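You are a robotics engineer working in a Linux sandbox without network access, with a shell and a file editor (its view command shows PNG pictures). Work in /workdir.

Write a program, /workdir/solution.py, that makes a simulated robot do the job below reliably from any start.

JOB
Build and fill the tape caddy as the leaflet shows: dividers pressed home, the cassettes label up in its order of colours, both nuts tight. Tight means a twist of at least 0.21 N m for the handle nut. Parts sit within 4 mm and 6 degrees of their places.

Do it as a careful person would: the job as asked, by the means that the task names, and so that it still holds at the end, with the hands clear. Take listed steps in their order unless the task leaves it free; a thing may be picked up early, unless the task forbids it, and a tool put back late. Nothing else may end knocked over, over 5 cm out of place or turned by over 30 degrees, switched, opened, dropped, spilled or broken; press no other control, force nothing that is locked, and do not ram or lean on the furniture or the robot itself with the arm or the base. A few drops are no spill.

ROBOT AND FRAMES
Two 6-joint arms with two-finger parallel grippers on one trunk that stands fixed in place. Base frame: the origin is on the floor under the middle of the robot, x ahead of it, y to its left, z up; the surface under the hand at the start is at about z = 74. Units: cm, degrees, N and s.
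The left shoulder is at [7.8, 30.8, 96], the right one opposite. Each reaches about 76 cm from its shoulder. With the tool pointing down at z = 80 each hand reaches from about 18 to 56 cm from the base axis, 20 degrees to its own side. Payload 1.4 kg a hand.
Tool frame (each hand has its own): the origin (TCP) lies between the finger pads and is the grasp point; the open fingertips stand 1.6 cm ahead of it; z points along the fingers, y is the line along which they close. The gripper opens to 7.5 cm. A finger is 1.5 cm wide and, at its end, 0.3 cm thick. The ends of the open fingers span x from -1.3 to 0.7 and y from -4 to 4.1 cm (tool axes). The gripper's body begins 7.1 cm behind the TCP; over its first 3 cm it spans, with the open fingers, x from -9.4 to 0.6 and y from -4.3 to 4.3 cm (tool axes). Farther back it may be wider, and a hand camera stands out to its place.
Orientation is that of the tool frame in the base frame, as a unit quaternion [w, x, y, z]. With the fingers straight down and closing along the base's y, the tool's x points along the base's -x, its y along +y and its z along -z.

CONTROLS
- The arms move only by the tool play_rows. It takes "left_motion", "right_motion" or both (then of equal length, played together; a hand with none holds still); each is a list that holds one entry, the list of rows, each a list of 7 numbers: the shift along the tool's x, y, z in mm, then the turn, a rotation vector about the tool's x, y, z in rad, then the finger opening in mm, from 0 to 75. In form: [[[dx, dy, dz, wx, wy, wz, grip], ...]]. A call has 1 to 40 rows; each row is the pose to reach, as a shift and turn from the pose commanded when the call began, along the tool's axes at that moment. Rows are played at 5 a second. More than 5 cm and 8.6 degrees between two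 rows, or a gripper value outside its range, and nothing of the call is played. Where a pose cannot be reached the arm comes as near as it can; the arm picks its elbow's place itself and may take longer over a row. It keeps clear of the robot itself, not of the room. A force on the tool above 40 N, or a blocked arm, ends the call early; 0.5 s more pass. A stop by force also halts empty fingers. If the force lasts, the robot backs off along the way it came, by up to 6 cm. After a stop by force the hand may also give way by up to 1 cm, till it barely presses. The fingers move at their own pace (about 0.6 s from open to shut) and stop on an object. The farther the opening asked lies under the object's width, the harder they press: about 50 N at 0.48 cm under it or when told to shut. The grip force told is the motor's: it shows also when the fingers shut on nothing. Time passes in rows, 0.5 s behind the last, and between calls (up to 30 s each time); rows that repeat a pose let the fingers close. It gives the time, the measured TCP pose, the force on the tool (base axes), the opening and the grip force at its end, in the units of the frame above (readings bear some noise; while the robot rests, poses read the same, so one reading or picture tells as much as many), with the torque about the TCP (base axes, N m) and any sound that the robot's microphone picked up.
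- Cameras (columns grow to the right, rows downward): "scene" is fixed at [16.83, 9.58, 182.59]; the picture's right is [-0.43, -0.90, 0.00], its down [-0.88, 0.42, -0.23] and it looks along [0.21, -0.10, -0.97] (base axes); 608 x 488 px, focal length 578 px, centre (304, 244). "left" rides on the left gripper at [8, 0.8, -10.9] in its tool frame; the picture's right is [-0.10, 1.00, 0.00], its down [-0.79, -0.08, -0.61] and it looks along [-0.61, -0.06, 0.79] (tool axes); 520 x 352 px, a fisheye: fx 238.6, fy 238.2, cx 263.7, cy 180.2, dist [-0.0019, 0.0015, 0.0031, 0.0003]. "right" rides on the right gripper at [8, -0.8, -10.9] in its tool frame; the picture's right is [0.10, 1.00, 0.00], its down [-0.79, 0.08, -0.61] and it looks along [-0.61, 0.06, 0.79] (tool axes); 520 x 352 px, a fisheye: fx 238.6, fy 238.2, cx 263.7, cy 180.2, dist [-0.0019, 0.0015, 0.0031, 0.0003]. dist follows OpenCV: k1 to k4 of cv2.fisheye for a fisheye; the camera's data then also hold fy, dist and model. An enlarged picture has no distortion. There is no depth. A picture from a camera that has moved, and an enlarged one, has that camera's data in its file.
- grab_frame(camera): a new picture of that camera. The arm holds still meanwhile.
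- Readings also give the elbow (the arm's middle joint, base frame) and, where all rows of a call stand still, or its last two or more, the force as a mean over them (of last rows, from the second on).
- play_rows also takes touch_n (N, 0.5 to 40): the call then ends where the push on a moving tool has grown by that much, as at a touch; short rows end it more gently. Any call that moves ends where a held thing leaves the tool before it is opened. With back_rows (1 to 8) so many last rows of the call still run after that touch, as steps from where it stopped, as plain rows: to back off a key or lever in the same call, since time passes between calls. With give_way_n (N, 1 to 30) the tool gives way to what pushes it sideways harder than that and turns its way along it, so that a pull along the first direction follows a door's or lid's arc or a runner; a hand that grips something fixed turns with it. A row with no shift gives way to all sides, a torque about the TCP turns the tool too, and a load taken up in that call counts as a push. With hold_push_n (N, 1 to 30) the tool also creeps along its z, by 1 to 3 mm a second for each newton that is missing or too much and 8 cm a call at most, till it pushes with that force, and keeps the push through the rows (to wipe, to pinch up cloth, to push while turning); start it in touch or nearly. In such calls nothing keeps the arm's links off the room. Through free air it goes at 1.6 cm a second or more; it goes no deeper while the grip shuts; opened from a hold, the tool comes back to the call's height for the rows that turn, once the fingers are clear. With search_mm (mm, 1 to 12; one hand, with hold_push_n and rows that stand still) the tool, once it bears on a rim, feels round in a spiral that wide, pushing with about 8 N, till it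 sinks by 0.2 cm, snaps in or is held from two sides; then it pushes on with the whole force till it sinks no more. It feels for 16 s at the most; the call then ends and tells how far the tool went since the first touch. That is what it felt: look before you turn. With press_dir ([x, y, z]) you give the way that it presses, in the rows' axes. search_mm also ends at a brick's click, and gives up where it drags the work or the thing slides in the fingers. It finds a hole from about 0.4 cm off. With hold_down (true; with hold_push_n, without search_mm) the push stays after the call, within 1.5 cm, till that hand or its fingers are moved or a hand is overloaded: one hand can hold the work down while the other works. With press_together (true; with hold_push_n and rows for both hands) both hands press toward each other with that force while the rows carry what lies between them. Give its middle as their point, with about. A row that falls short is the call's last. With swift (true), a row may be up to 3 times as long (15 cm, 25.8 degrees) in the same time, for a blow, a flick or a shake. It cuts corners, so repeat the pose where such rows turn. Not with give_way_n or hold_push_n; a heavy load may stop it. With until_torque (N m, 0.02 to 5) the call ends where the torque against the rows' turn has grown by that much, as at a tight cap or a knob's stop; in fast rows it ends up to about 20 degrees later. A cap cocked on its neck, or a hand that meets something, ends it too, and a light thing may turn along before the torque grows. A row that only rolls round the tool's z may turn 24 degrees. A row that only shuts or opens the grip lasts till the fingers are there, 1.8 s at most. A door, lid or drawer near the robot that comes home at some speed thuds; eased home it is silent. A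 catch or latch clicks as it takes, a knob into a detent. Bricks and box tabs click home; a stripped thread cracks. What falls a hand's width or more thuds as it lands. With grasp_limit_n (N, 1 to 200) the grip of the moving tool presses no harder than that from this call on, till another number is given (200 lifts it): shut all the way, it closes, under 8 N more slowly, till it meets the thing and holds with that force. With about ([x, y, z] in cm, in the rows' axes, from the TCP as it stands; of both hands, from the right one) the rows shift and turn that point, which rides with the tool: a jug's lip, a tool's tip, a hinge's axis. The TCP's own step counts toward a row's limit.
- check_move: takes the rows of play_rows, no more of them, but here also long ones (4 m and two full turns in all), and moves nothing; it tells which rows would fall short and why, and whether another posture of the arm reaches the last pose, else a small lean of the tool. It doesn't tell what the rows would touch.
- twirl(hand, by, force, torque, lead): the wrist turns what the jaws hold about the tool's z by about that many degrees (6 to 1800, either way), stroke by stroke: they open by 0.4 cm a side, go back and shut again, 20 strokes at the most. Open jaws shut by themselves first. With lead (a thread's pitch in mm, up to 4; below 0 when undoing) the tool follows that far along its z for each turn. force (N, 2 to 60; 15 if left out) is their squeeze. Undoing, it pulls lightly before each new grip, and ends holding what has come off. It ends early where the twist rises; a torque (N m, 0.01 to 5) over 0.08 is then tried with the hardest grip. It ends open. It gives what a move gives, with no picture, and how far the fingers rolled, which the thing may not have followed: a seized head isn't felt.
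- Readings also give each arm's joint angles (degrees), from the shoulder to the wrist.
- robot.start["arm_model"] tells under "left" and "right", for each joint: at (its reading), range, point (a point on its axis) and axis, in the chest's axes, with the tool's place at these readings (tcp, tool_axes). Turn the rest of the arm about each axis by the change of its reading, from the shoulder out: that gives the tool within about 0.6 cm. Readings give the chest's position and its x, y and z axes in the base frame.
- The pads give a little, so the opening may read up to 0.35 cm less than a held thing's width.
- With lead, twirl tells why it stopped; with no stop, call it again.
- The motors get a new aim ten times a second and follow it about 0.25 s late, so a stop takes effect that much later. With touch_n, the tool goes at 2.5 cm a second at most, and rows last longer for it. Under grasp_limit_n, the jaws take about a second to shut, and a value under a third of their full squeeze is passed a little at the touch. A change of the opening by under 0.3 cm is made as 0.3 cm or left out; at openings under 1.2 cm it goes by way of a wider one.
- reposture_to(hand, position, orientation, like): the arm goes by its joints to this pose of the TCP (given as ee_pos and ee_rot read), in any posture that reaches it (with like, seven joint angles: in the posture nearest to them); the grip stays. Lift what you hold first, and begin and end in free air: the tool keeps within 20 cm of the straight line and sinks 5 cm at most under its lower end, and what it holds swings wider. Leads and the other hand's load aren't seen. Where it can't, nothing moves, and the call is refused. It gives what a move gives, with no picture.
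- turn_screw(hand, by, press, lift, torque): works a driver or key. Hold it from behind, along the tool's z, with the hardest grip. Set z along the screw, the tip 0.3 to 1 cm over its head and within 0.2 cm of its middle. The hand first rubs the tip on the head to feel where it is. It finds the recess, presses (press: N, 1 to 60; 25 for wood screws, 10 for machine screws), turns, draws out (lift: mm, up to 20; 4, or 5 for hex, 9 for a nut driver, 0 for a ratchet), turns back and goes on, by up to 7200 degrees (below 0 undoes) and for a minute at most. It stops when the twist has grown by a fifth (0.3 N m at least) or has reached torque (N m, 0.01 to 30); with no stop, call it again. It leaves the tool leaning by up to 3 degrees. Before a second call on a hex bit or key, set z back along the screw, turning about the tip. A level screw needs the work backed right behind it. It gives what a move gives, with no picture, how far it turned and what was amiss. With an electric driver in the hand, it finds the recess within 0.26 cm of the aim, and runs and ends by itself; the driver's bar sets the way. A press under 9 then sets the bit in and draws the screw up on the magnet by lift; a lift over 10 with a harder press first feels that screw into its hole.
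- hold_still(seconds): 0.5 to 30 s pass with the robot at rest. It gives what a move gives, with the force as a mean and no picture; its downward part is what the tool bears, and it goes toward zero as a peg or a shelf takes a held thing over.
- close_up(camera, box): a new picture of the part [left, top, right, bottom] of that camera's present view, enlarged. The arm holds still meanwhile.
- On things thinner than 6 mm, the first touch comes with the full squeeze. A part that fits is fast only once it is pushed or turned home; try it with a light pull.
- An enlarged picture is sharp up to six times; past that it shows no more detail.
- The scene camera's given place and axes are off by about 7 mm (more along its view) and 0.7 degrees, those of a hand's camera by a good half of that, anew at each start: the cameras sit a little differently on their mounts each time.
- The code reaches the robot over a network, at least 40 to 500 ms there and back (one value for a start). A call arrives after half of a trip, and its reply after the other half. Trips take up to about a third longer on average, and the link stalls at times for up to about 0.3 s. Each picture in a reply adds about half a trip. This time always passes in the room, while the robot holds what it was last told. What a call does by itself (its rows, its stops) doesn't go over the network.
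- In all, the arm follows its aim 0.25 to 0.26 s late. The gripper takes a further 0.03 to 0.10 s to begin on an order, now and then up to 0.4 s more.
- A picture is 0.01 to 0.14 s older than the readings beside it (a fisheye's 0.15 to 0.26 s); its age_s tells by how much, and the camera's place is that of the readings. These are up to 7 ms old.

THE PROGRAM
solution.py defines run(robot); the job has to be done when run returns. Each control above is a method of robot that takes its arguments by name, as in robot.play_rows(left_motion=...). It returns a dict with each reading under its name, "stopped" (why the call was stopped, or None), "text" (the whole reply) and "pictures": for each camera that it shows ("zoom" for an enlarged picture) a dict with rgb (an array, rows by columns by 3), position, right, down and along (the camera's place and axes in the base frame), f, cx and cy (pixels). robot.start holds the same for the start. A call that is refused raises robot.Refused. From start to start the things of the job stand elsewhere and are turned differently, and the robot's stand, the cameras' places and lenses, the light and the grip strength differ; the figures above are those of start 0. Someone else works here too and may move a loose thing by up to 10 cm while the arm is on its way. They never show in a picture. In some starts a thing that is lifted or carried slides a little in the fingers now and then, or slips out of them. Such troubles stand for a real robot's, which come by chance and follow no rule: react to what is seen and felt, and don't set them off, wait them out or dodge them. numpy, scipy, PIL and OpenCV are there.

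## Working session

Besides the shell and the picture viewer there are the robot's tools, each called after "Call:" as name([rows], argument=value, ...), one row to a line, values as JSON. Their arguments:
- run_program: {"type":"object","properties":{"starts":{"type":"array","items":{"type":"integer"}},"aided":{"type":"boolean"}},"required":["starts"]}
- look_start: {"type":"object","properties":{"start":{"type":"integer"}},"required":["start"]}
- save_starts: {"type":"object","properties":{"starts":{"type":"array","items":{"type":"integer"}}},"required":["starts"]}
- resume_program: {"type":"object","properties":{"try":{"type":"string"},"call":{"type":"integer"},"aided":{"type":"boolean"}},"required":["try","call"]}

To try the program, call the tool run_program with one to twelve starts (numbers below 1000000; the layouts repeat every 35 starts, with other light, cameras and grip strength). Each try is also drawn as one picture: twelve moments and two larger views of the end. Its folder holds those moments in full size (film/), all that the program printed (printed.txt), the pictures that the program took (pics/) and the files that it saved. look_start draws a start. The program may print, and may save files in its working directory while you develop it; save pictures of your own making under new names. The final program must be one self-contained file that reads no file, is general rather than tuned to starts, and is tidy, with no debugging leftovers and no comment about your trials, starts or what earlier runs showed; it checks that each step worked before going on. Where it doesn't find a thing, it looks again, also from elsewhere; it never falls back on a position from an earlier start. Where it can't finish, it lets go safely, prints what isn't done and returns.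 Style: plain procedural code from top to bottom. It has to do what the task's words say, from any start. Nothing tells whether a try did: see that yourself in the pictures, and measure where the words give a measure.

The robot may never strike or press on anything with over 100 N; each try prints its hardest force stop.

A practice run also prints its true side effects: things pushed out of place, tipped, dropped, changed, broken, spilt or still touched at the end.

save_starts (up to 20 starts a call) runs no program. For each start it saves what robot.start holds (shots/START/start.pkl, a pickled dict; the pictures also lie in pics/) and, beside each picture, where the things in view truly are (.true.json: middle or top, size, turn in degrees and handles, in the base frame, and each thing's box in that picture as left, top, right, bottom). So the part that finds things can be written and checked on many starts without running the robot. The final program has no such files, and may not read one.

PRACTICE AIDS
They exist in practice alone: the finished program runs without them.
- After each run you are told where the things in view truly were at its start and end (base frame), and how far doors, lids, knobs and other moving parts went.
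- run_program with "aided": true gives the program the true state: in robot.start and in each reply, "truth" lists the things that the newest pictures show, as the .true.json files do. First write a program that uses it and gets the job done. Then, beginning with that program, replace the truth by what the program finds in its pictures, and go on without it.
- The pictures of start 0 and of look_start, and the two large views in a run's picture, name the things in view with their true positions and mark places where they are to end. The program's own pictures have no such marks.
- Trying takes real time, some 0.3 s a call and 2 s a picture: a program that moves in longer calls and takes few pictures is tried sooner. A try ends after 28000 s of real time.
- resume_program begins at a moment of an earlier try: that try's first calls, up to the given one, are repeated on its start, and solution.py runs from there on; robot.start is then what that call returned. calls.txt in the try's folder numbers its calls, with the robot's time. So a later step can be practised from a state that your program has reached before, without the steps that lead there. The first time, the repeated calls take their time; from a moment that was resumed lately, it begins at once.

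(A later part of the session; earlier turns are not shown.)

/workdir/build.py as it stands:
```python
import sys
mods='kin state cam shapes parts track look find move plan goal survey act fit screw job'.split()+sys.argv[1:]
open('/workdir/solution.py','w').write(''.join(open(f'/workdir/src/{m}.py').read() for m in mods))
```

```bash
cd /workdir && cat src/fit.py src/screw.py
```

```text
# ---------------------------------------------------------------- fitting a part to the base

def lower_corners(name):
    corners = corners_of(name)
    return corners[np.argsort(corners[:, 2])[:4]]


def doubt(name):
    """The standard error, sideways, of a held part's lower corners against the base."""
    T, _, cov = relative("base", name)
    J = [T[:2, :3] @ np.c_[np.eye(3), -np.cross(np.eye(3), p)] for p in apply(inv(where(name)), lower_corners(name))]
    return max(np.linalg.eigvalsh(j @ cov @ j.T).max() for j in J) ** 0.5


def tool_for(name, seat, height=0.0):
    """The tool's pose that holds a part so high over its seat."""
    return up(height) @ where("base") @ seat @ inv(VALUE[name])


def height_over(name, seat):
    return relative("base", name)[0][2, 3] - seat[2, 3] + bent(PARENT[name])


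def watch(name, seat):
    """Bring the free hand's camera to where it sees a held part from the side. Tells whether it got there."""
    hand, points = PARENT[name], corners_of(name)
    own = unit((points.mean(0) - where(hand + " camera")[:3, 3]) * [1, 1, 0])
    ARM[hand]["claims"] = [solve_exactly(hand, tool_for(name, seat, h)) for h in (0, 3)]
    ARM[other(hand)]["grip"] = 75.0
    q = find_view(other(hand), points, (20, 34), lambda sight: 3 * (sight @ own) ** 2, [name], (15, 60))
    there = q is not None and go(other(hand), q)
    ARM[hand]["claims"] = []
    return there


def sight_in(name, seat, cameras):
    """Measure where a part stands against the base. Tells whether the last camera found it."""
    for camera in cameras:
        points = np.vstack([corners_of(name), lower_corners(name) - 2.0 * UP])
        if camera in HANDS:
            look(camera, ["base"], points, 200)
        verdicts = look(camera, ["base", name], points, 40 if camera == "scene" else 20)
        log("sighted", camera, "doubt %.3f" % doubt(name), offset(seat, relative("base", name)[0]) * [1, 1, 1, 57, 57, 57])
    return verdicts[name]


def bear_down(hand, point, forces, travel):
    """Push a point of the tool straight down, harder and harder, till something snaps or gives way by travel.
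    Tells whether it did either."""
    top, rest, snaps = apply(where(hand), point)[2] + bent(hand), ARM[hand]["joints"], ROOM["snaps"]
    for force in forces:
        reply = push(hand, rest, point, force)
        sunk = top - apply(where(hand), point)[2] - bent(hand)
        done = ROOM["snaps"] > snaps or sunk > travel
        log("push", force, sunk, ARM[hand]["force"], reply.get("heard"))
        if done or reply["stopped"] or ARM[hand]["force"][2] > 31:
            break
    relax(hand)
    return done


def press_top(hand, name, most):
    """Press on the middle of a part's top with the shut fingertips, which hover over it."""
    set_grip(hand, 0, grasp_limit_n=20)
    R = where(hand)[:3, :3]
    tip = np.array([-np.clip(4 * R[2, 0], -0.55, 0.55), 0, 1.6])
    top = where(name)[:3, 3] * [1, 1, 0] + corners_of(name)[:, 2].max() * UP
    T = pose(R, top - R @ tip)
    if workable(hand, T, PICK_PATH[:1], name, 0.0):
        nudge(hand, up(0.7) @ T)
        settle(hand, up(0.7) @ T, tip[None], 0.1)
        free = feel(hand)
        for _ in range(8):
            sink(hand, 0.25, 0.2, T)
            if touching(hand, free):
                bear_down(hand, tip, range(6, most, 4), 1.2)
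                break
        rise(hand, 2.5)
    set_grip(hand, 4)


def astray(name):
    """How far a part that was let go lies from its seat, as a share of what is allowed."""
    T = inv(THING[name]["seat"]) @ relative("base", name)[0]
    turn = np.arccos(min(T[2, 2], 1)) if THING[name]["kind"] in ROUND else np.linalg.norm(rotvec(T[:3, :3]))
    return max(np.linalg.norm(T[:3, 3]) / 0.35, turn / (5 * DEG))


def inspect(name, hand):
    """Look from the side whether a part sits on its seat, without taking that for granted."""
    for distances in ((16, 28), (22, 36)):
        q = find_view(hand, corners_of(name), distances, hidden=[name], slopes=(25, 55))
        if q is not None and reach(hand, q):
            loosen(name, variances([0.05, 0.05, 0.3], [2, 2, 1]))
            look(hand, ["base"], corners_of(name), 200)
            verdict = look(hand, [name], border=20)[name]
            log("inspected", name, verdict, astray(name))
            if verdict and astray(name) < 1:
                return True
    return False


def finish(name, seat, snaps):
    """Press a divider home, let go of the part and check it. Tells whether it sits as it should."""
    hand, kind = PARENT[name], THING[name]["kind"]
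    if kind == "divider" and ROOM["snaps"] == snaps:
        bear_down(hand, VALUE[name][:3, 3], range(8, 32, 4), 0.7)
    THING[name]["seat"] = seat
    let_go(name, "base", seat, variances([0.08, 0.08, 0.2], [1, 1, 30 if kind in ROUND else 0.8]))
    seen = sight_in(name, seat, [hand])
    for _ in range(2):
        if kind == "divider" and ROOM["snaps"] == snaps:
            press_top(hand, name, 48)
    log("FITTED", name, seen, ROOM["snaps"] - snaps, offset(seat, VALUE[name]) * [10, 10, 10, 57, 57, 57])
    if ROOM["snaps"] > snaps or seen and astray(name) < 0.7 and kind != "divider" or inspect(name, hand):
        return True
    attach(name, None)
    loosen(name, variances(0.2, 3))
    return False


def lower(name, seat, off):
    """Lower a held part, at first so far off its line, till it is on its seat or something stops it.
    Tells whether it got all the way."""
    hand, kind = PARENT[name], THING[name]["kind"]
    free = feel(hand)
    for _ in range(36):
        height = height_over(name, seat)
        if not holding(name) or height < -0.12:
            break
        if touching(hand, free):
            if height < 0.4 or not bear_down(hand, VALUE[name][:3, 3], (5, 10), 0.3):
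                break
            continue
        guided = height < ENTRY[kind] - 0.5
        depth = np.clip(height - 1.5, 0.3, 1.3) if guided else 0.28
        sink(hand, depth, 0.3, shift(off * (not guided)) @ tool_for(name, seat))
        log("sink", lag(hand), ARM[hand]["force"], offset(seat, relative("base", name)[0]) * [10, 10, 10, 57, 57, 57])
    return holding(name) and height_over(name, seat) < min(0.45, ENTRY[kind] / 2)


def fit(name, goal):
    """Lower a held part into its seat and let go. Tells whether it went home."""
    hand, kind = PARENT[name], THING[name]["kind"]
    seat, snaps = inv(where("base")) @ goal, ROOM["snaps"]
    beside = kind == "cassette" and abs(seat[0, 3] - MIDDLE) > 2.5 * PITCH
    aside = where("base")[:3, 0] * np.sign(MIDDLE - seat[0, 3]) * beside

    def line_up(height, tolerance, off):
        settle(hand, shift(off) @ tool_for(name, seat, height), apply(inv(where(hand)), lower_corners(name)), tolerance)

    q = solve_exactly(hand, shift(1.2 * aside) @ tool_for(name, seat, HOVER[kind]))
    there = reach(hand, q, [solve_exactly(hand, tool_for(name, seat))])
    if not check_hold(name) or not there:
        return False
    if not workable(hand, tool_for(name, seat), fitting_path(kind, goal), name, opening_for(kind, THING[name]["width"])):
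        log("not workable")
        return False
    sight_in(name, seat, [hand])
    line_up(HOVER[kind], 0.25, aside)
    nudge(hand, shift(0.35 * aside) @ tool_for(name, seat, ENTRY[kind] + 0.55), 0.8)
    for attempt, off in enumerate([(0, 0), (0, 0), (0, 0.17), (0, -0.17), (0, 0), (0.14, 0), (-0.14, 0)]):
        if off == (0, 0):
            sight_in(name, seat, [hand, "scene"])
            if (attempt or doubt(name) > 0.03) and watch(name, seat):
                sight_in(name, seat, [other(hand)])
        off = where("base")[:3, :2] @ off
        line_up(ENTRY[kind] + 0.35, 0.06, off)
        if lower(name, seat, off):
            return finish(name, seat, snaps)
        if holding(name):
            log("BLOCKED", name, height_over(name, seat))
            sink(hand, height_over(name, seat) - max(lag(hand), 0.2) - ENTRY[kind] - 0.55)
            loosen("base", slack("base", 0.05, 0.15))
        if not check_hold(name) or np.abs(offset(seat, relative("base", name)[0])[3:]).max() > 0.4:
            break
    if holding(name):
        rise(hand, HOVER[kind] - ENTRY[kind])
    return False


def orient(name):
    """Look at a divider's or an upright's end faces till it is known which one has the dowel holes."""
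    half = np.array(SIZE[THING[name]["kind"]]) / 2
    for k in range(8):
        if name not in THING or THING[name].get("oriented"):
            return name in THING
        T = where(name)
        hand = nearer_hand(T[:3, 3]) if k % 4 < 3 else other(nearer_hand(T[:3, 3]))
        side = np.sign(T[2, 2]) if abs(T[2, 2]) > 0.7 else np.sign(T[:3, 2] @ (ARM[hand]["foot"] - T[:3, 3])) * (-1) ** k
        face = apply(T, [(0, y, side * half[2]) for y in (-2.6, -1.9, -1.0, 1.0, 1.9, 2.6)])
        q = find_view(hand, face, (16, 32), lambda sight: 15 * np.maximum(0.68 + side * sight @ T[:3, 2], 0), [name], (20, 88))
        if q is not None and reach(hand, q):
            check_things(hand, [name], border=90, neighbours=True)
            if name in THING and not THING[name].get("oriented"):
                check_things(hand, [name], border=15)
    return False


# ---------------------------------------------------------------- screwing a nut down

NUT_HOME, LEAD, STRIDE, TIGHT = PLATE + 13.1, 0.125, 10 * DEG, 0.36


def best_stroke(name):
    """The hand, the grasp and the angles from and to which a nut on its rod is turned farthest in one go."""
    G, _, cost = grasps("nut")
    some = np.flatnonzero(G[:, 2, 2] < -0.3)
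    G, cost, turns = G[some], cost[some], np.arange(0, -72, -1) * STRIDE
    home = where("base") @ shift([VALUE[name][0, 3], 0, NUT_HOME])
    T, boxes, best = (home @ spin(turns[:36]) @ G[:, None]).reshape(-1, 4, 4), obstacles([name]), (0, None)
    for hand in HANDS:
        free = np.minimum(solve(hand, T)[1], solve(hand, up(1.5) @ T)[1]) > 4
        free[free] = np.isfinite(crowd_cost(hand, T[free], np.full(free.sum(), 4.0), [np.eye(4)], boxes))
        free, run = np.tile(free.reshape(-1, 36), 2), np.zeros((len(G), 72))
        for k in range(1, 72):
            run[:, k] = (run[:, k - 1] + 1) * (free[:, k] & free[:, k - 1])
        score = np.minimum(run, 20) / (cost + 0.5 * (1 + G[:, 2, 2]))[:, None]
        g, k = np.unravel_index(np.argmax(score), score.shape)
        if score[g, k] > best[0]:
            best = (score[g, k], (hand, G[g], turns[k] + run[g, k] * STRIDE, turns[k]))
    return best[1]


def swing(hand, centre, angle):
    """Turn the tool about the plumb line through a point, keeping the lead that the command has in each joint.
    While the fingers are shut, it sinks with the thread."""
    lead = inverse(hand, ARM[hand]["command"])[0] - ARM[hand]["joints"]
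    climb = LEAD / (2 * np.pi) * (ARM[hand]["grip"] == 0)
    poses = [up(climb * a) @ about(centre, a) @ where(hand) for a in np.linspace(0, angle, int(abs(angle) / (7 * DEG)) + 2)]
    poses = forward(hand, np.array([solve_exactly(hand, T) for T in poses[1:]]) + lead)[0]
    return play(hand, [*poses, poses[-1]])


def wrench(hand, centre, span):
    """Turn a nut on in small steps with the hardest grip, unless it proves free.
    Gives the highest twist felt, in N m, and the angle turned."""
    set_grip(hand, 0, grasp_limit_n=200)
    peak, turned = 0.0, 0.0
    while peak < TIGHT and turned < min(span, (9 if peak < 0.12 else 70) * DEG):
        reply = swing(hand, centre, -2.5 * DEG)
        twist = reply[hand + "_wrist_torque"][2] + np.cross(where(hand)[:3, 3] - centre, ARM[hand]["force"])[2] / 100
        peak, turned = max(peak, twist), turned + 2.5 * DEG
        log("twist", twist, ARM[hand]["force"], reply.get("heard"))
    return peak, turned


def tighten(name):
    """Run a nut that sits on its rod down, stroke by stroke, and pull it tight. Tells whether it is."""
    stroke = best_stroke(name)
    if stroke is None:
        return False
    hand, G, first, last = stroke
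    tips, tight, pulls = np.array([(0, s * 2.3, 1.5) for s in (-1, 1)]), False, 0

    def tool(angle):
        return where("base") @ shift(VALUE[name][:3, 3]) @ spin(angle) @ G

    ARM[hand]["grip"], planned, top = 46.0, tool(first), VALUE[name][2, 3]
    hover = up(hover_height(hand, planned, 1.5)) @ planned
    if not reach(hand, solve_exactly(hand, hover), [solve_exactly(hand, tool(a)) for a in np.linspace(first, last, 5)]):
        return False
    settle(hand, hover, tips, 0.25)
    for turns in np.arange(0, 12, (first - last) / (2 * np.pi)):
        loosen(name, variances([0.01, 0.01, 0.08], 0.1))
        loosen("base", slack("base", 0.03, 0.1))
        look(hand, ["base"], corners_of(name), 200)
        gone, height = look(hand, [name], border=20)[name] is False, VALUE[name][2, 3]
        log("NUT", turns, VALUE[name][:3, 3], where("base")[:3, 3])
        if gone or np.linalg.norm((tool(first) - planned)[:2, 3]) > 1 or height > max(top - LEAD * (turns - 3) / 2, NUT_HOME + 0.3):
            break
        settle(hand, tool(first), tips, 0.13)
        centre, peak, turned = where(name)[:3, 3], 0, 0
        if height < NUT_HOME + 0.22:
            peak, turned = wrench(hand, centre, first - last)
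            pulls += peak > 0.28
            tight = peak > TIGHT or pulls > 2
        if peak < 0.2:
            set_grip(hand, 0, grasp_limit_n=18)
            if height > SEAT["nut"] - 0.2:
                sink(hand, 0.15)
            swing(hand, centre, last - first + turned)
        set_grip(hand, 4.6)
        if tight:
            break
        swing(hand, centre, first - last if peak < 0.2 else turned)
    rise(hand, hover_height(hand, where(hand), 2.5))
    return tight
```

```bash
cd /workdir && cat src/act.py
```

```text
# ---------------------------------------------------------------- picking up and putting down

SQUEEZE = dict(divider=200, upright=200, handle=200, cassette=20, nut=30, bottle=12)
LAST_SEEN = {}


STIFFNESS = np.array([4.0, 3.6, 3.6, 0.23, 0.25, 0.2]) / DEG


def feel(hand):
    """What the arm reads now, to be compared with later readings."""
    return np.clip(ARM[hand]["force"][2], -3, 3) / 2, min(lag(hand), 0.4)


def touching(hand, free=(0.0, 0.0), more=0.0):
    """Whether the tool bears on something, by a force beyond what the joints' friction shows in free air."""
    least = max(3.5, 3 * np.median(ARM[hand]["unrest"])) + more
    return ARM[hand]["force"][2] > free[0] + least and lag(hand) > free[1] + 0.05 or lag(hand) > free[1] + 0.9


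def levers(hand, q, point):
    """The joints' torques, in N m, for each newton along x, y and z at a point given in the tool frame."""
    T, points, axes = forward(hand, q)
    return np.cross(axes, (apply(T, point) - points) / 100)


def bent(hand):
    """How far the load bends the arm upward, which its motors don't read."""
    lever = levers(hand, ARM[hand]["joints"], 0 * UP)[:, 2]
    return 100 * lever @ (VALUE[hand + " sag"] * lever) * max(ARM[hand]["force"][2] - 1.5, 0)


def push(hand, rest, point, force):
    """Command the soft joints beyond a posture so that a point of the tool pushes straight down with a force."""
    low, high = ARM[hand]["range"].T + np.array([[0.02], [-0.02]])
    T = forward(hand, np.clip(rest - force * levers(hand, rest, point)[:, 2] / STIFFNESS, low, high))[0]
    return play(hand, line(ARM[hand]["command"], T, 0.4, 2 * DEG) + [T])


def relax(hand):
    """Take the command back to where the arm is, till it hardly presses."""
    for _ in range(4):
        T = forward(hand, ARM[hand]["joints"])[0]
        if np.linalg.norm(ARM[hand]["force"]) < 4 and np.abs(offset(T, ARM[hand]["command"])[3:]).max() < DEG:
            break
        play(hand, line(ARM[hand]["command"], T, 0.5) + [T])


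def settle(hand, goal, points, tolerance):
    """Correct the tool's pose till points that ride with it are this near to their places."""
    for _ in range(7):
        miss = np.linalg.norm((apply(where(hand), points) - apply(goal, points)) * [1, 1, 0.3], axis=1).max()
        if miss < tolerance or np.linalg.norm(ARM[hand]["force"]) > 14:
            break
        nudge(hand, goal, gain=1.0 if miss > 0.3 else 0.75)
        tolerance *= 1.12
    log("settled", _, miss, ARM[hand]["force"])


def sink(hand, depth, step=0.5, aim=None):
    """Move the command straight down, whatever the tool meets, and sideways halfway to over the pose aimed at."""
    T, command = where(hand), ARM[hand]["command"]
    over = T if aim is None else moved(T, 0.5 * offset(T, up(T[2, 3] - aim[2, 3]) @ aim))
    goal = command @ inv(reading_for(hand, T)) @ reading_for(hand, up(-depth) @ over)
    return play(hand, line(command, goal, step) + [goal])


def workable(hand, T, path, name, opening):
    """Whether the arm can follow a path without the gripper or the arm touching other things."""
    there = np.array(path) @ T
    q, room = solve(hand, there)
    balls = [place_balls(there, hand_balls(hand, round(opening, 1))), arm_balls(hand, q)[..., :5, :]]
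    return room.min() > 0.3 and clearance(np.concatenate(balls, -2), obstacles([name])).min() > 0.03


def hover_height(hand, T, least):
    """The lowest height over a tool pose at which the hand is in free air, or the freest within reach."""
    heights = least + np.arange(0, 7, 0.75)
    q, room = solve(hand, up(heights) @ T)
    gap = clearance(place_balls(up(heights) @ T, carried_balls(hand)), obstacles(), 1.5)
    return heights[np.argmax(np.where(np.minimum.accumulate(room) > 0.5, gap, -9))]


def holding(name):
    return name in THING and PARENT[name] in HANDS and ARM[PARENT[name]]["gap"] > THING[name]["width"] - 0.5


def forget(name):
    """A thing isn't where it was thought to be: from now on its place is unknown."""
    log("LOST", name)
    LAST_SEEN[name] = where(name)[:3, 3] * [1, 1, 0] + TABLE * UP
    if PARENT[name] in HANDS:
        ARM[PARENT[name]].update(held=None, grip=75.0)
    PARENT[name] = None
    del THING[name]


def check_things(camera, names, **options):
    """Look, and forget the things that are gone. Tells whether all are still there."""
    gone = [name for name, verdict in look(camera, names, holes=True, **options).items()
            if verdict is False and PARENT[name] in (None, "rack") and name not in ("base", "rack", "leaflet")]
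    for name in gone:
        forget(name)
    return not gone


def check_hold(name):
    """Look how a part lies in the fingers now. Tells whether it is still there."""
    if not holding(name):
        forget(name)
        return False
    loosen(name, slack(name, 0.04, 0.5))
    look(PARENT[name], [name], holes=True)
    return True


def over_base(name):
    return box_gap(where(name)[:3, 3] * [1, 1, 0] + (TABLE + 1) * UP, where("base"), np.array([16.6, 6.6, 2])) < 0


def pick(name, hand, start, G, width):
    """Grip a part and lift it. Tells whether that worked."""
    kind, a = THING[name]["kind"], ARM[hand]
    turn_block(name, pose((inv(where(name)) @ start)[:3, :3], 0 * UP) if kind in ROUND else np.eye(4))
    a["grip"] = 10 * opening_for(kind, width)
    tips = np.array([(0, s * a["grip"] / 20, 1.5) for s in (-1, 1)])
    for short in (12, 0):
        T = where(name) @ G
        height = hover_height(hand, T, 2.0)
        if not reach(hand, solve_exactly(hand, up(height) @ T), [solve_exactly(hand, T)], short):
            return False
        loosen(name, slack(name, 0.03, 0.3))
        if not check_things(hand, [name], neighbours=True, border=120 if short else 30):
            return False
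        if np.abs(offset(T, where(name) @ G) / [1, 1, 1, 0.2, 0.2, 0.2]).max() > 1.2:
            return False
        if not workable(hand, where(name) @ G, PICK_PATH, name, a["grip"] / 10):
            log("not workable")
            return False
    settle(hand, up(height) @ where(name) @ G, tips, 0.2)
    for level in np.linspace(height, 0, int(height / 1.3) + 2)[1:]:
        nudge(hand, up(level) @ where(name) @ G)
        if touching(hand, more=3):
            log("BLOCKED on pick", level, lag(hand), a["force"])
            rise(hand, height)
            return False
    look(hand, [name])
    settle(hand, where(name) @ G, tips, 0.13)
    set_grip(hand, 0, grasp_limit_n=SQUEEZE[kind])
    log("gripped", name, a["gap"], width)
    if not width - 0.4 < a["gap"] < width + 0.25:
        set_grip(hand, opening_for(kind, width))
        loosen(name, slack(name, 0.4, 6))
        rise(hand, height)
        return False
    take_hold(name, hand, width)
    rise(hand, HOVER[kind] + 0.5 if kind == "cassette" or T[2, 3] > TABLE + 1 and over_base(name) else 3.5)
    return check_hold(name)


def take_hold(name, hand, width):
    """Tell the filter that the fingers have shut on a part, which lies flat and centred between them."""
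    attach(name, hand)
    ARM[hand]["held"], THING[name]["width"] = name, width
    T = VALUE[name]
    A = adjoint(inv(T))
    loosen(name, A @ variances([0.03, 0.3, 0.03], [3, 0.6, 3]) @ A.T)
    axis = T[:3, np.argmax(np.abs(T[1, :3]))]
    T = pose(rot(np.cross(axis * np.sign(axis[1]), [0, 1, 0])), 0 * UP) @ T
    observe(hand, name, shift([0, -T[1, 3], 0]) @ T, A @ variances([5, 0.04, 5], [0.4, 30, 0.4]) @ A.T)


def let_go(name, parent, rest, noise):
    """Open the fingers; the part then rests at about this pose in its new parent's frame. Lifts the hand clear."""
    hand = PARENT[name]
    relax(hand)
    attach(name, parent)
    loosen(name, variances(0.1, 1.5))
    observe(parent, name, rest, noise)
    ARM[hand]["held"] = None
    set_grip(hand, opening_for(THING[name]["kind"], THING[name]["width"]))
    rise(hand, hover_height(hand, where(hand), 3.0) + 0.5)


def put(name, goal):
    """Set a held part down on the table. Tells whether that worked."""
    hand = PARENT[name]
    T = goal @ inv(VALUE[name])
    height = hover_height(hand, T, 2.5)
    there = reach(hand, solve_exactly(hand, up(height) @ T), [solve_exactly(hand, T)])
    if not check_hold(name) or not there:
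        return False
    T = goal @ inv(VALUE[name])
    if not workable(hand, T, PICK_PATH, name, opening_for(THING[name]["kind"], THING[name]["width"])):
        log("not workable")
        return False
    nudge(hand, up(0.55) @ T, 1.0)
    settle(hand, up(0.55) @ T, apply(VALUE[name], part_balls(THING[name]["kind"])[::5, :3]), 0.25)
    free = feel(hand)
    for _ in range(7):
        sink(hand, 0.22, 0.15)
        log("put", where(name)[2, 3] - goal[2, 3], lag(hand), ARM[hand]["force"])
        if touching(hand, free) or where(name)[2, 3] < goal[2, 3] - 0.12:
            break
    let_go(name, None, goal, level_cov(goal, 5, 30))
    return check_things(hand, [name], border=30)
```

```bash
cd /workdir && python build.py devrun devjob && python -c "import solution" && tail -3 solution.py
```

```text
        if ROOM['order']: rest_of_job()
    except Exception: log('CRASH',traceback.format_exc()); print('CRASH'); checkpoint('crash')
RESUME=None
```

Call:
run_program(starts=[1,3,4,5,6,7,8,9,10,12,13,14])

```text
start 1: the program ran to its end; ended at 2024 s after 1409 calls; force stops 0; side effects: none; picture: runs/024_start1/film.png
truly, at the start (base frame, cm): caddy base middle [57.0, -5.8, 81.7], turned -87.0 degrees; caddy upright middle [38.0, -28.2, 79.2], turned 154.0 degrees; caddy upright middle [59.1, -29.6, 79.2], turned 69.0 degrees; caddy handle middle [40.8, -9.4, 74.8], turned 77.0 degrees; head cleaner bottle middle [53.0, -42.7, 77.7], turned 93.0 degrees; green cassette middle [43.8, 23.8, 78.0], turned -86.0 degrees; red cassette middle [43.1, 33.7, 78.0], turned -86.0 degrees; blue cassette middle [44.3, 17.2, 78.0], turned -86.0 degrees; yellow cassette middle [43.6, 27.1, 78.0], turned -86.0 degrees; purple cassette middle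 [42.9, 37.0, 78.0], turned -86.0 degrees; orange cassette middle [44.1, 20.5, 78.0], turned -86.0 degrees; black cassette middle [43.4, 30.4, 78.0], turned -86.0 degrees; tape divider middle [38.7, -49.0, 74.7], turned 63.0 degrees; tape divider middle [59.6, -38.5, 74.7], turned 9.0 degrees; tape divider middle [39.0, -40.5, 74.7], turned -103.0 degrees; tape divider middle [50.5, -28.1, 74.7], turned 96.0 degrees
truly, at the end (base frame, cm): caddy base middle [57.0, -5.8, 81.7], turned -88.0 degrees; caddy upright middle [56.6, 8.7, 81.2], turned 93.0 degrees; caddy upright middle [57.4, -15.3, 81.2], turned 92.0 degrees; caddy handle middle [57.0, -3.3, 87.3], turned 92.0 degrees; head cleaner bottle middle [57.6, -19.3, 78.4], turned -101.0 degrees; green cassette middle [56.7, 6.8, 79.4], turned -87.0 degrees; red cassette middle [56.8, 3.4, 79.4], turned -88.0 degrees; blue cassette middle [57.0, 0.0, 79.4], turned -88.0 degrees; yellow cassette middle [57.1, -3.4, 79.4], turned -88.0 degrees; purple cassette middle [57.2, -6.7, 79.4], turned -87.0 degrees; orange cassette middle [57.3, -10.0, 79.4], turned -87.0 degrees; black cassette middle [57.4, -13.4, 79.4], turned -88.0 degrees; tape divider middle [57.0, -5.0, 77.9], turned -88.0 degrees; tape divider middle [56.9, -1.7, 77.9], turned 93.0 degrees; tape divider middle [57.2, -11.7, 77.9], turned 92.0 degrees; tape divider middle [57.1, -8.4, 77.9], turned -87.0 degrees
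LEFT ['nut 1']

start 3: the program ran to its end; ended at 3659 s after 2098 calls; force stops 0; side effects: none; picture: runs/024_start3/film.png
truly, at the start (base frame, cm): caddy base middle [50.0, -1.0, 81.7], turned -90.0 degrees; caddy upright middle [40.1, -27.3, 79.2], turned 140.0 degrees; caddy upright middle [43.6, -52.3, 79.2], turned -58.0 degrees; caddy handle middle [35.1, 0.1, 74.8], turned 71.0 degrees; head cleaner bottle middle [46.2, -30.3, 77.7], turned 162.0 degrees; green cassette middle [40.5, 28.1, 78.0], turned -113.0 degrees; red cassette middle [44.4, 37.2, 78.0], turned -113.0 degrees; blue cassette middle [37.9, 22.1, 78.0], turned -113.0 degrees; yellow cassette middle [41.8, 31.2, 78.0], turned -113.0 degrees; purple cassette middle [45.7, 40.3, 78.0], turned -113.0 degrees; orange cassette middle [39.2, 25.1, 78.0], turned -113.0 degrees; black cassette middle [43.1, 34.2, 78.0], turned -113.0 degrees; tape divider middle [35.8, -19.0, 74.7], turned 74.0 degrees; tape divider middle [56.4, -27.3, 74.7], turned -132.0 degrees; tape divider middle [44.1, -38.0, 74.7], turned -79.0 degrees; tape divider middle [65.1, -25.4, 74.7], turned -16.0 degrees
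truly, at the end (base frame, cm): caddy base middle [50.0, -1.0, 81.7], turned -90.0 degrees; caddy upright middle [50.1, 13.4, 81.2], turned 89.0 degrees; caddy upright middle [50.0, -10.7, 81.2], turned -90.0 degrees; caddy handle middle [49.9, 1.3, 87.3], turned -90.0 degrees; head cleaner bottle middle [49.9, -14.6, 78.4], turned 78.0 degrees; green cassette middle [50.2, 11.4, 79.4], turned -90.0 degrees; red cassette middle [44.3, 37.2, 78.0], turned -113.0 degrees; blue cassette middle [50.0, 4.8, 79.4], turned -90.0 degrees; yellow cassette middle [50.0, 1.5, 79.4], turned -90.0 degrees; purple cassette middle [50.0, -1.9, 79.4], turned -90.0 degrees; orange cassette middle [50.0, -5.2, 79.4], turned -90.0 degrees; black cassette middle [50.0, -8.8, 79.4], turned -90.0 degrees; tape divider middle [50.0, 9.8, 77.9], turned -91.0 degrees; tape divider middle [50.0, -7.0, 77.9], turned -90.0 degrees; handle nut middle [50.0, -10.6, 88.8], turned -101.0 degrees; handle nut middle [50.0, 13.4, 88.8], turned -137.0 degrees
LEFT ['red']

start 4: the program ran to its end; ended at 2391 s after 1678 calls; force stops 0; side effects: none; picture: runs/024_start4/film.png
truly, at the start (base frame, cm): caddy base middle [54.7, -0.2, 81.7], turned -59.0 degrees; caddy upright middle [57.1, -50.0, 79.2], turned 145.0 degrees; caddy upright middle [57.0, -40.8, 79.2], turned -91.0 degrees; caddy handle middle [37.5, -1.0, 74.8], turned -90.0 degrees; head cleaner bottle middle [67.3, -29.1, 77.7], turned -156.0 degrees; green cassette middle [39.4, 28.6, 78.0], turned -85.0 degrees; red cassette middle [38.6, 38.5, 78.0], turned -85.0 degrees; blue cassette middle [40.0, 22.1, 78.0], turned -85.0 degrees; yellow cassette middle [39.2, 31.9, 78.0], turned -85.0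 degrees; purple cassette middle [38.4, 41.8, 78.0], turned -85.0 degrees; orange cassette middle [39.7, 25.4, 78.0], turned -85.0 degrees; black cassette middle [38.9, 35.2, 78.0], turned -85.0 degrees; tape divider middle [36.1, -38.5, 74.7], turned 66.0 degrees; tape divider middle [32.3, -5.3, 74.7], turned -21.0 degrees; tape divider middle [40.9, -30.2, 74.7], turned 35.0 degrees; tape divider middle [48.0, -39.9, 74.7], turned -101.0 degrees
truly, at the end (base frame, cm): caddy base middle [54.4, -0.5, 81.7], turned -60.0 degrees; caddy upright middle [59.2, -8.9, 81.2], turned -60.0 degrees; caddy upright middle [47.2, 12.1, 81.2], turned -60.0 degrees; caddy handle middle [53.2, 1.6, 87.3], turned -60.0 degrees; head cleaner bottle middle [61.1, -12.3, 78.4], turned -50.0 degrees; green cassette middle [48.2, 10.4, 79.4], turned -60.0 degrees; red cassette middle [49.8, 7.5, 79.4], turned -61.0 degrees; blue cassette middle [51.7, 4.5, 79.4], turned -60.0 degrees; yellow cassette middle [53.4, 1.6, 79.4], turned -60.0 degrees; purple cassette middle [54.7, -1.3, 79.4], turned -60.0 degrees; orange cassette middle [56.6, -4.1, 79.4], turned -61.0 degrees; black cassette middle [58.1, -7.2, 79.4], turned -61.0 degrees; tape divider middle [54.0, 0.2, 77.9], turned -61.0 degrees; tape divider middle [49.0, 8.9, 77.9], turned 119.0 degrees; tape divider middle [50.7, 6.0, 77.9], turned -61.0 degrees; tape divider middle [57.3, -5.7, 77.9], turned 120.0 degrees

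start 5: the program ran to its end; ended at 3896 s after 2212 calls; force stops 0; side effects: none; picture: runs/024_start5/film.png
truly, at the start (base frame, cm): caddy base middle [54.4, -0.7, 81.7], turned -89.0 degrees; caddy upright middle [37.8, -25.8, 79.2], turned 113.0 degrees; caddy upright middle [50.3, -39.9, 79.2], turned -125.0 degrees; caddy handle middle [43.3, 0.3, 74.8], turned -88.0 degrees; head cleaner bottle middle [65.6, 5.9, 77.7], turned 110.0 degrees; green cassette middle [50.1, 26.3, 78.0], turned -91.0 degrees; red cassette middle [50.2, 36.2, 78.0], turned -91.0 degrees; blue cassette middle [50.0, 19.7, 78.0], turned -91.0 degrees; yellow cassette middle [50.1, 29.6, 78.0], turned -91.0 degrees; purple cassette middle [50.2, 39.5, 78.0], turned -91.0 degrees; orange cassette middle [50.0, 23.0, 78.0], turned -91.0 degrees; black cassette middle [50.1, 32.9, 78.0], turned -91.0 degrees; tape divider middle [36.8, -11.6, 74.7], turned 22.0 degrees; tape divider middle [40.5, -42.5, 74.7], turned -117.0 degrees; tape divider middle [67.3, -22.8, 74.7], turned 84.0 degrees; tape divider middle [66.4, -31.6, 74.7], turned -121.0 degrees
truly, at the end (base frame, cm): caddy base middle [54.4, -0.7, 81.7], turned -89.0 degrees; caddy upright middle [54.1, 13.7, 81.2], turned -88.0 degrees; caddy upright middle [54.7, -10.3, 81.2], turned -89.0 degrees; caddy handle middle [54.4, 1.7, 87.3], turned -89.0 degrees; head cleaner bottle middle [65.6, 5.9, 77.7], turned 110.0 degrees; green cassette middle [54.2, 11.8, 79.4], turned -88.0 degrees; red cassette middle [54.0, 8.5, 79.4], turned -88.0 degrees; blue cassette middle [54.3, 4.9, 79.4], turned -88.0 degrees; yellow cassette middle [47.2, -0.3, 79.5], turned -4.0 degrees; purple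 cassette middle [54.6, -1.7, 79.4], turned -88.0 degrees; orange cassette middle [54.5, -5.0, 79.4], turned -88.0 degrees; black cassette middle [54.6, -8.3, 79.4], turned -89.0 degrees; tape divider middle [54.1, 10.1, 77.9], turned -89.0 degrees; tape divider middle [54.6, -6.7, 77.9], turned -89.0 degrees; tape divider middle [54.3, 3.4, 77.9], turned -88.0 degrees; tape divider middle [54.5, -3.3, 77.9], turned -88.0 degrees
LEFT ['yellow']
LEFT ['bottle']

start 6: the program ran to its end; ended at 2075 s after 1526 calls; force stops 0; side effects: none; picture: runs/024_start6/film.png
truly, at the start (base frame, cm): caddy base middle [48.4, -1.7, 81.7], turned -89.0 degrees; caddy upright middle [55.7, -25.3, 79.2], turned 61.0 degrees; caddy upright middle [63.8, -28.1, 79.2], turned -27.0 degrees; caddy handle middle [36.8, -9.1, 74.8], turned -98.0 degrees; head cleaner bottle middle [45.6, -29.4, 77.7], turned 74.0 degrees; green cassette middle [38.5, 31.7, 78.0], turned -86.0 degrees; red cassette middle [37.7, 41.5, 78.0], turned -86.0 degrees; blue cassette middle [39.0, 25.1, 78.0], turned -86.0 degrees; yellow cassette middle [38.2, 35.0, 78.0], turned -86.0 degrees; purple cassette middle [37.5, 44.8, 78.0], turned -86.0 degrees; orange cassette middle [38.7, 28.4, 78.0], turned -86.0 degrees; black cassette middle [38.0, 38.2, 78.0], turned -86.0 degrees; tape divider middle [42.6, -37.1, 74.7], turned 64.0 degrees; tape divider middle [64.2, -13.4, 74.7], turned -164.0 degrees; tape divider middle [58.7, -38.8, 74.7], turned -91.0 degrees; tape divider middle [42.2, -48.1, 74.7], turned 94.0 degrees
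truly, at the end (base frame, cm): caddy base middle [48.5, -1.7, 81.7], turned -89.0 degrees; caddy upright middle [48.4, 12.7, 81.2], turned 91.0 degrees; caddy upright middle [48.6, -11.4, 81.2], turned -89.0 degrees; caddy handle middle [48.5, 0.6, 87.3], turned -90.0 degrees; head cleaner bottle middle [48.6, -15.5, 78.4], turned 68.0 degrees; green cassette middle [48.4, 10.9, 79.4], turned -89.0 degrees; red cassette middle [48.3, 7.4, 79.4], turned -89.0 degrees; blue cassette middle [48.4, 4.1, 79.4], turned -90.0 degrees; yellow cassette middle [48.5, 0.7, 79.4], turned -89.0 degrees; purple cassette middle [48.5, -2.6, 79.4], turned -90.0 degrees; orange cassette middle [48.5, -6.1, 79.4], turned -89.0 degrees; black cassette middle [48.5, -9.5, 79.4], turned -90.0 degrees; tape divider middle [48.5, -4.4, 77.9], turned -89.0 degrees; tape divider middle [48.5, -7.7, 77.9], turned -90.0 degrees; handle nut middle [48.6, -11.4, 88.8], turned -164.0 degrees; handle nut middle [48.3, 12.7, 88.8], turned -92.0 degrees

start 7: the program ran to its end; ended at 2059 s after 1369 calls; force stops 0; side effects: none; picture: runs/024_start7/film.png
truly, at the start (base frame, cm): caddy base middle [48.7, 2.5, 81.7], turned -92.0 degrees; caddy upright middle [54.5, -20.1, 79.2], turned -11.0 degrees; caddy upright middle [61.2, -27.2, 79.2], turned 58.0 degrees; caddy handle middle [34.8, 1.6, 74.8], turned -96.0 degrees; head cleaner bottle middle [35.3, -21.4, 77.7], turned 7.0 degrees; green cassette middle [41.0, 35.3, 78.0], turned -77.0 degrees; red cassette middle [38.8, 45.0, 78.0], turned -77.0 degrees; blue cassette middle [42.6, 28.9, 78.0], turned -77.0 degrees; yellow cassette middle [40.3, 38.6, 78.0], turned -77.0 degrees; purple cassette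 middle [38.0, 48.2, 78.0], turned -77.0 degrees; orange cassette middle [41.8, 32.1, 78.0], turned -77.0 degrees; black cassette middle [39.5, 41.8, 78.0], turned -77.0 degrees; tape divider middle [35.6, -16.4, 74.7], turned 87.0 degrees; tape divider middle [45.3, -21.8, 74.7], turned 16.0 degrees; tape divider middle [36.1, -29.2, 74.7], turned -21.0 degrees; tape divider middle [49.8, -31.7, 74.7], turned -119.0 degrees
truly, at the end (base frame, cm): caddy base middle [48.6, 2.5, 81.7], turned -92.0 degrees; caddy upright middle [49.2, 17.0, 81.2], turned -92.0 degrees; caddy upright middle [48.3, -7.1, 81.2], turned 88.0 degrees; caddy handle middle [48.6, 4.9, 87.3], turned 88.0 degrees; head cleaner bottle middle [48.1, -11.1, 78.4], turned -99.0 degrees; green cassette middle [49.1, 15.0, 79.4], turned -92.0 degrees; red cassette middle [48.9, 11.7, 79.4], turned -92.0 degrees; blue cassette middle [48.9, 8.3, 79.4], turned -92.0 degrees; yellow cassette middle [48.8, 4.8, 79.4], turned -92.0 degrees; purple cassette middle [48.6, 1.6, 79.4], turned -92.0 degrees; orange cassette middle [48.5, -1.7, 79.4], turned -92.0 degrees; black cassette middle [48.3, -5.2, 79.4], turned -92.0 degrees; tape divider middle [48.5, -0.1, 77.9], turned -92.0 degrees; tape divider middle [48.4, -3.5, 77.9], turned 88.0 degrees; handle nut middle [49.2, 16.9, 88.8], turned -163.0 degrees; handle nut middle [48.3, -7.1, 88.8], turned 144.0 degrees

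start 8: the program ran to its end; ended at 2132 s after 1453 calls; force stops 0; side effects: tc nut1 is still touched; picture: runs/024_start8/film.png
truly, at the start (base frame, cm): caddy base middle [55.6, -6.0, 81.7], turned 78.0 degrees; caddy upright middle [43.8, -30.9, 79.2], turned -173.0 degrees; caddy upright middle [62.8, -29.1, 79.2], turned -105.0 degrees; caddy handle middle [40.6, -4.4, 74.8], turned -91.0 degrees; head cleaner bottle middle [45.8, -37.5, 77.7], turned 123.0 degrees; green cassette middle [41.6, 27.2, 78.0], turned -82.0 degrees; red cassette middle [40.2, 37.0, 78.0], turned -82.0 degrees; blue cassette middle [42.6, 20.6, 78.0], turned -82.0 degrees; yellow cassette middle [41.2, 30.4, 78.0], turned -82.0 degrees; purple cassette middle [39.7, 40.2, 78.0], turned -82.0 degrees; orange cassette middle [42.1, 23.9, 78.0], turned -82.0 degrees; black cassette middle [40.7, 33.7, 78.0], turned -82.0 degrees; tape divider middle [34.4, -13.6, 74.7], turned -20.0 degrees; tape divider middle [35.6, -37.5, 74.7], turned -124.0 degrees; tape divider middle [53.4, -48.3, 74.7], turned -96.0 degrees; tape divider middle [56.1, -39.1, 74.7], turned 125.0 degrees
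truly, at the end (base frame, cm): caddy base middle [55.7, -5.9, 81.7], turned 77.0 degrees; caddy upright middle [52.6, -19.9, 81.2], turned -103.0 degrees; caddy upright middle [57.8, 3.5, 81.2], turned -102.0 degrees; caddy handle middle [55.3, -8.2, 87.3], turned -103.0 degrees; head cleaner bottle middle [45.8, -37.5, 77.7], turned 123.0 degrees; green cassette middle [53.2, -18.0, 79.4], turned -103.0 degrees; red cassette middle [53.7, -14.6, 79.4], turned -102.0 degrees; blue cassette middle [54.8, -11.6, 79.9], turned -102.0 degrees; yellow cassette middle [55.3, -8.2, 79.4], turned -102.0 degrees; purple cassette middle [56.1, -5.0, 79.4], turned -102.0 degrees; orange cassette middle [56.8, -1.7, 79.4], turned -102.0 degrees; black cassette middle [57.5, 1.7, 79.4], turned -102.0 degrees; tape divider middle [56.3, -3.3, 77.9], turned 77.0 degrees; tape divider middle [54.1, -13.1, 77.9], turned -103.0 degrees; tape divider middle [53.4, -16.4, 77.9], turned 78.0 degrees; tape divider middle [57.0, 0.0, 77.9], turned -103.0 degrees
LEFT ['nut 1', 'nut 2']

start 9: the program ran to its end; ended at 64 s after 37 calls; force stops 0; side effects: none; picture: runs/024_start9/film.png
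truly, at the start (base frame, cm): caddy base middle [46.5, -0.1, 81.7], turned -91.0 degrees; caddy upright middle [30.5, -48.9, 79.2], turned -82.0 degrees; caddy upright middle [49.2, -22.8, 79.2], turned -122.0 degrees; caddy handle middle [30.7, -0.1, 74.8], turned -103.0 degrees; head cleaner bottle middle [26.7, -20.4, 77.7], turned -81.0 degrees; green cassette middle [41.0, 28.5, 78.0], turned -105.0 degrees; red cassette middle [43.6, 38.0, 78.0], turned -105.0 degrees; blue cassette middle [39.3, 22.1, 78.0], turned -105.0 degrees; yellow cassette middle [41.9, 31.6, 78.0], turned -105.0 degrees; purple cassette middle [44.5, 41.2, 78.0], turned -105.0 degrees; orange cassette middle [40.1, 25.3, 78.0], turned -105.0 degrees; black cassette middle [42.7, 34.8, 78.0], turned -105.0 degrees; tape divider middle [34.4, -24.3, 74.7], turned -97.0 degrees; tape divider middle [31.6, -32.1, 74.7], turned -67.0 degrees; tape divider middle [41.5, -28.1, 74.7], turned 7.0 degrees; tape divider middle [61.3, -20.2, 74.7], turned 112.0 degrees
truly, at the end (base frame, cm): caddy base middle [46.5, -0.1, 81.7], turned -91.0 degrees; caddy upright middle [30.5, -48.9, 79.2], turned -82.0 degrees; caddy upright middle [49.2, -22.8, 79.2], turned -122.0 degrees; caddy handle middle [30.7, -0.1, 74.8], turned -103.0 degrees; head cleaner bottle middle [26.7, -20.4, 77.7], turned -81.0 degrees; green cassette middle [41.0, 28.5, 78.0], turned -105.0 degrees; red cassette middle [43.6, 38.0, 78.0], turned -105.0 degrees; blue cassette middle [39.3, 22.1, 78.0], turned -105.0 degrees; yellow cassette middle [41.9, 31.6, 78.0], turned -105.0 degrees; purple cassette middle [44.5, 41.2, 78.0], turned -105.0 degrees; orange cassette middle [40.1, 25.3, 78.0], turned -105.0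 degrees; black cassette middle [42.7, 34.8, 78.0], turned -105.0 degrees; tape divider middle [34.4, -24.3, 74.7], turned -97.0 degrees; tape divider middle [31.6, -32.1, 74.7], turned -67.0 degrees; tape divider middle [41.5, -28.1, 74.7], turned 7.0 degrees; tape divider middle [61.3, -20.2, 74.7], turned 112.0 degrees

start 10: the program ran to its end; ended at 3504 s after 1938 calls; force stops 0; side effects: none; picture: runs/024_start10/film.png
truly, at the start (base frame, cm): caddy base middle [54.7, 4.9, 81.7], turned -75.0 degrees; caddy upright middle [45.2, -38.8, 79.2], turned 152.0 degrees; caddy upright middle [29.5, -46.9, 79.2], turned 18.0 degrees; caddy handle middle [32.5, 5.1, 74.8], turned 116.0 degrees; head cleaner bottle middle [48.0, -28.0, 77.7], turned 167.0 degrees; green cassette middle [34.6, 28.3, 78.0], turned -93.0 degrees; red cassette middle [35.2, 38.2, 78.0], turned -93.0 degrees; blue cassette middle [34.2, 21.7, 78.0], turned -93.0 degrees; yellow cassette middle [34.8, 31.6, 78.0], turned -93.0 degrees; purple cassette middle [35.4, 41.4, 78.0], turned -93.0 degrees; orange cassette middle [34.4, 25.0, 78.0], turned -93.0 degrees; black cassette middle [35.0, 34.9, 78.0], turned -93.0 degrees; tape divider middle [45.8, -48.5, 74.7], turned 54.0 degrees; tape divider middle [50.2, -21.0, 74.7], turned 120.0 degrees; tape divider middle [26.4, -18.3, 74.7], turned -9.0 degrees; tape divider middle [40.8, -19.9, 74.7], turned -147.0 degrees
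truly, at the end (base frame, cm): caddy base middle [54.1, 5.3, 81.7], turned -76.0 degrees; caddy upright middle [45.2, -38.8, 79.2], turned 152.0 degrees; caddy upright middle [50.5, 19.3, 81.2], turned -76.0 degrees; caddy handle middle [53.5, 7.7, 87.3], turned 104.0 degrees; head cleaner bottle middle [57.5, -7.9, 78.4], turned -29.0 degrees; green cassette middle [51.1, 17.3, 79.4], turned -76.0 degrees; red cassette middle [51.8, 14.1, 79.4], turned -76.0 degrees; blue cassette middle [52.7, 10.9, 79.4], turned -76.0 degrees; yellow cassette middle [53.5, 7.7, 79.4], turned -75.0 degrees; purple cassette middle [54.3, 4.5, 79.4], turned -76.0 degrees; orange cassette middle [55.1, 1.0, 79.4], turned -76.0 degrees; black cassette middle [55.9, -2.2, 79.4], turned 100.0 degrees; tape divider middle [55.5, -0.5, 77.9], turned -76.0 degrees; tape divider middle [53.0, 9.3, 77.9], turned 104.0 degrees; tape divider middle [51.4, 15.8, 77.9], turned -77.0 degrees; tape divider middle [52.2, 12.5, 77.9], turned 104.0 degrees
LEFT ['upright 1']
LEFT ['nut 1']

start 12: the program ran to its end; ended at 5554 s after 3188 calls; force stops 0; side effects: none; picture: runs/024_start12/film.png
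truly, at the start (base frame, cm): caddy base middle [52.2, 7.9, 81.7], turned -88.0 degrees; caddy upright middle [56.0, -13.9, 79.2], turned 19.0 degrees; caddy upright middle [60.6, -40.6, 79.2], turned 163.0 degrees; caddy handle middle [37.5, 10.4, 74.8], turned 101.0 degrees; head cleaner bottle middle [48.5, -21.6, 77.7], turned 38.0 degrees; green cassette middle [40.5, 36.5, 78.0], turned -87.0 degrees; red cassette middle [40.0, 46.4, 78.0], turned -87.0 degrees; blue cassette middle [40.9, 29.9, 78.0], turned -87.0 degrees; yellow cassette middle [40.3, 39.8, 78.0], turned -87.0 degrees; purple cassette middle [39.8, 49.7, 78.0], turned -87.0 degrees; orange cassette middle [40.7, 33.2, 78.0], turned -87.0 degrees; black cassette middle [40.1, 43.1, 78.0], turned -87.0 degrees; tape divider middle [45.4, -28.1, 74.7], turned 81.0 degrees; tape divider middle [38.9, -36.3, 74.7], turned 57.0 degrees; tape divider middle [38.6, -19.0, 74.7], turned 91.0 degrees; tape divider middle [64.8, -11.0, 74.7], turned -36.0 degrees
truly, at the end (base frame, cm): caddy base middle [52.0, 3.8, 81.7], turned -79.0 degrees; caddy upright middle [53.9, -5.6, 81.2], turned 101.0 degrees; caddy upright middle [34.0, -13.1, 79.2], turned 140.0 degrees; caddy handle middle [37.5, 10.4, 74.8], turned 101.0 degrees; head cleaner bottle middle [54.7, -9.7, 78.4], turned 8.0 degrees; green cassette middle [40.5, 36.5, 78.0], turned -87.0 degrees; red cassette middle [40.0, 46.4, 78.0], turned -87.0 degrees; blue cassette middle [40.9, 29.9, 78.0], turned -87.0 degrees; yellow cassette middle [40.3, 39.8, 78.0], turned -87.0 degrees; purple cassette middle [39.8, 49.7, 78.0], turned -87.0 degrees; orange cassette middle [40.7, 33.2, 78.0], turned -87.0 degrees; black cassette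 middle [40.1, 43.1, 78.0], turned -87.0 degrees; tape divider middle [51.9, 4.5, 77.9], turned -79.0 degrees; tape divider middle [53.2, -2.1, 77.9], turned -79.0 degrees; tape divider middle [50.6, 11.1, 77.9], turned 101.0 degrees; tape divider middle [49.9, 14.4, 77.9], turned 102.0 degrees
LEFT ['upright 1']
LEFT ['green']
LEFT ['red']
LEFT ['blue']
LEFT ['yellow']
LEFT ['purple']
LEFT ['orange']
LEFT ['black']
LEFT ['handle']

start 13: the program ran to its end; ended at 2268 s after 1504 calls; force stops 0; side effects: none; picture: runs/024_start13/film.png
truly, at the start (base frame, cm): caddy base middle [50.0, -1.0, 81.7], turned -90.0 degrees; caddy upright middle [50.3, -33.8, 79.2], turned 34.0 degrees; caddy upright middle [62.0, -17.4, 79.2], turned -53.0 degrees; caddy handle middle [34.3, 1.5, 74.8], turned -91.0 degrees; head cleaner bottle middle [37.5, -33.0, 77.7], turned 92.0 degrees; green cassette middle [38.4, 30.8, 78.0], turned -97.0 degrees; red cassette middle [39.6, 40.6, 78.0], turned -97.0 degrees; blue cassette middle [37.5, 24.2, 78.0], turned -97.0 degrees; yellow cassette middle [38.8, 34.0, 78.0], turned -97.0 degrees; purple cassette middle [40.0, 43.8, 78.0], turned -97.0 degrees; orange cassette middle [38.0, 27.5, 78.0], turned -97.0 degrees; black cassette middle [39.2, 37.3, 78.0], turned -97.0 degrees; tape divider middle [47.9, -25.6, 74.7], turned 15.0 degrees; tape divider middle [45.9, -46.6, 74.7], turned 49.0 degrees; tape divider middle [37.7, -17.3, 74.7], turned -96.0 degrees; tape divider middle [40.1, -26.3, 74.7], turned 56.0 degrees
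truly, at the end (base frame, cm): caddy base middle [49.9, -1.0, 81.7], turned -90.0 degrees; caddy upright middle [49.8, -10.7, 81.2], turned 90.0 degrees; caddy upright middle [60.1, -13.2, 76.5], turned -52.0 degrees; caddy handle middle [49.9, 1.3, 87.3], turned -91.0 degrees; head cleaner bottle middle [49.7, -14.7, 78.4], turned -5.0 degrees; green cassette middle [49.9, 11.5, 79.4], turned -90.0 degrees; red cassette middle [50.0, 8.1, 79.4], turned -90.0 degrees; blue cassette middle [49.9, 4.7, 79.4], turned -91.0 degrees; yellow cassette middle [49.8, 1.4, 79.4], turned -90.0 degrees; purple cassette middle [49.7, -1.9, 79.4], turned -90.0 degrees; orange cassette middle [49.8, -5.4, 79.4], turned -91.0 degrees; black cassette middle [49.8, -8.8, 79.4], turned -90.0 degrees; tape divider middle [49.8, -7.0, 77.9], turned -91.0 degrees; handle nut middle [49.8, -10.6, 88.8], turned 144.0 degrees; handle nut middle [50.0, 13.4, 88.8], turned 55.0 degrees; tape holder middle [38.8, 34.0, 75.2], turned -97.0 degrees
LEFT ['upright 2']

start 14: the program ran to its end; ended at 2512 s after 1641 calls; force stops 0; side effects: tc cleaner is still touched; picture: runs/024_start14/film.png
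truly, at the start (base frame, cm): caddy base middle [46.9, -1.3, 81.7], turned 94.0 degrees; caddy upright middle [41.3, -22.5, 79.2], turned 125.0 degrees; caddy upright middle [34.3, -31.7, 79.2], turned 124.0 degrees; caddy handle middle [31.0, -5.2, 74.8], turned -88.0 degrees; head cleaner bottle middle [57.4, -41.8, 77.7], turned -111.0 degrees; green cassette middle [28.8, 24.0, 78.0], turned -84.0 degrees; red cassette middle [27.8, 33.8, 78.0], turned -84.0 degrees; blue cassette middle [29.5, 17.4, 78.0], turned -84.0 degrees; yellow cassette middle [28.5, 27.3, 78.0], turned -84.0 degrees; purple cassette middle [27.4, 37.1, 78.0], turned -84.0 degrees; orange cassette middle [29.2, 20.7, 78.0], turned -84.0 degrees; black cassette middle [28.1, 30.5, 78.0], turned -84.0 degrees; tape divider middle [63.4, -24.5, 74.7], turned 179.0 degrees; tape divider middle [39.6, -49.4, 74.7], turned -51.0 degrees; tape divider middle [55.9, -34.4, 74.7], turned 78.0 degrees; tape divider middle [46.6, -40.5, 74.7], turned 37.0 degrees
truly, at the end (base frame, cm): caddy base middle [46.9, -1.2, 81.7], turned 94.0 degrees; caddy upright middle [46.1, 8.4, 81.2], turned 94.0 degrees; caddy upright middle [48.0, -15.7, 81.2], turned 94.0 degrees; caddy handle middle [47.1, -3.7, 87.3], turned 94.0 degrees; head cleaner bottle middle [21.6, 42.0, 98.2], turned -72.0 degrees; green cassette middle [47.8, -13.8, 79.4], turned -86.0 degrees; red cassette middle [47.7, -10.3, 79.4], turned -85.0 degrees; blue cassette middle [47.3, -6.9, 79.4], turned -86.0 degrees; yellow cassette middle [47.0, -3.7, 79.9], turned -85.0 degrees; purple cassette middle [46.8, -0.3, 79.4], turned -85.0 degrees; orange cassette middle [46.6, 2.9, 79.4], turned -86.0 degrees; black cassette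 middle [46.4, 6.4, 79.4], turned -85.0 degrees; tape divider middle [46.4, 4.7, 77.9], turned -86.0 degrees; tape divider middle [47.7, -12.0, 77.9], turned 94.0 degrees; tape divider middle [46.9, -2.0, 77.9], turned -86.0 degrees; tape divider middle [47.4, -8.6, 77.9], turned -86.0 degrees
LEFT ['nut 2']
LEFT ['bottle']
```

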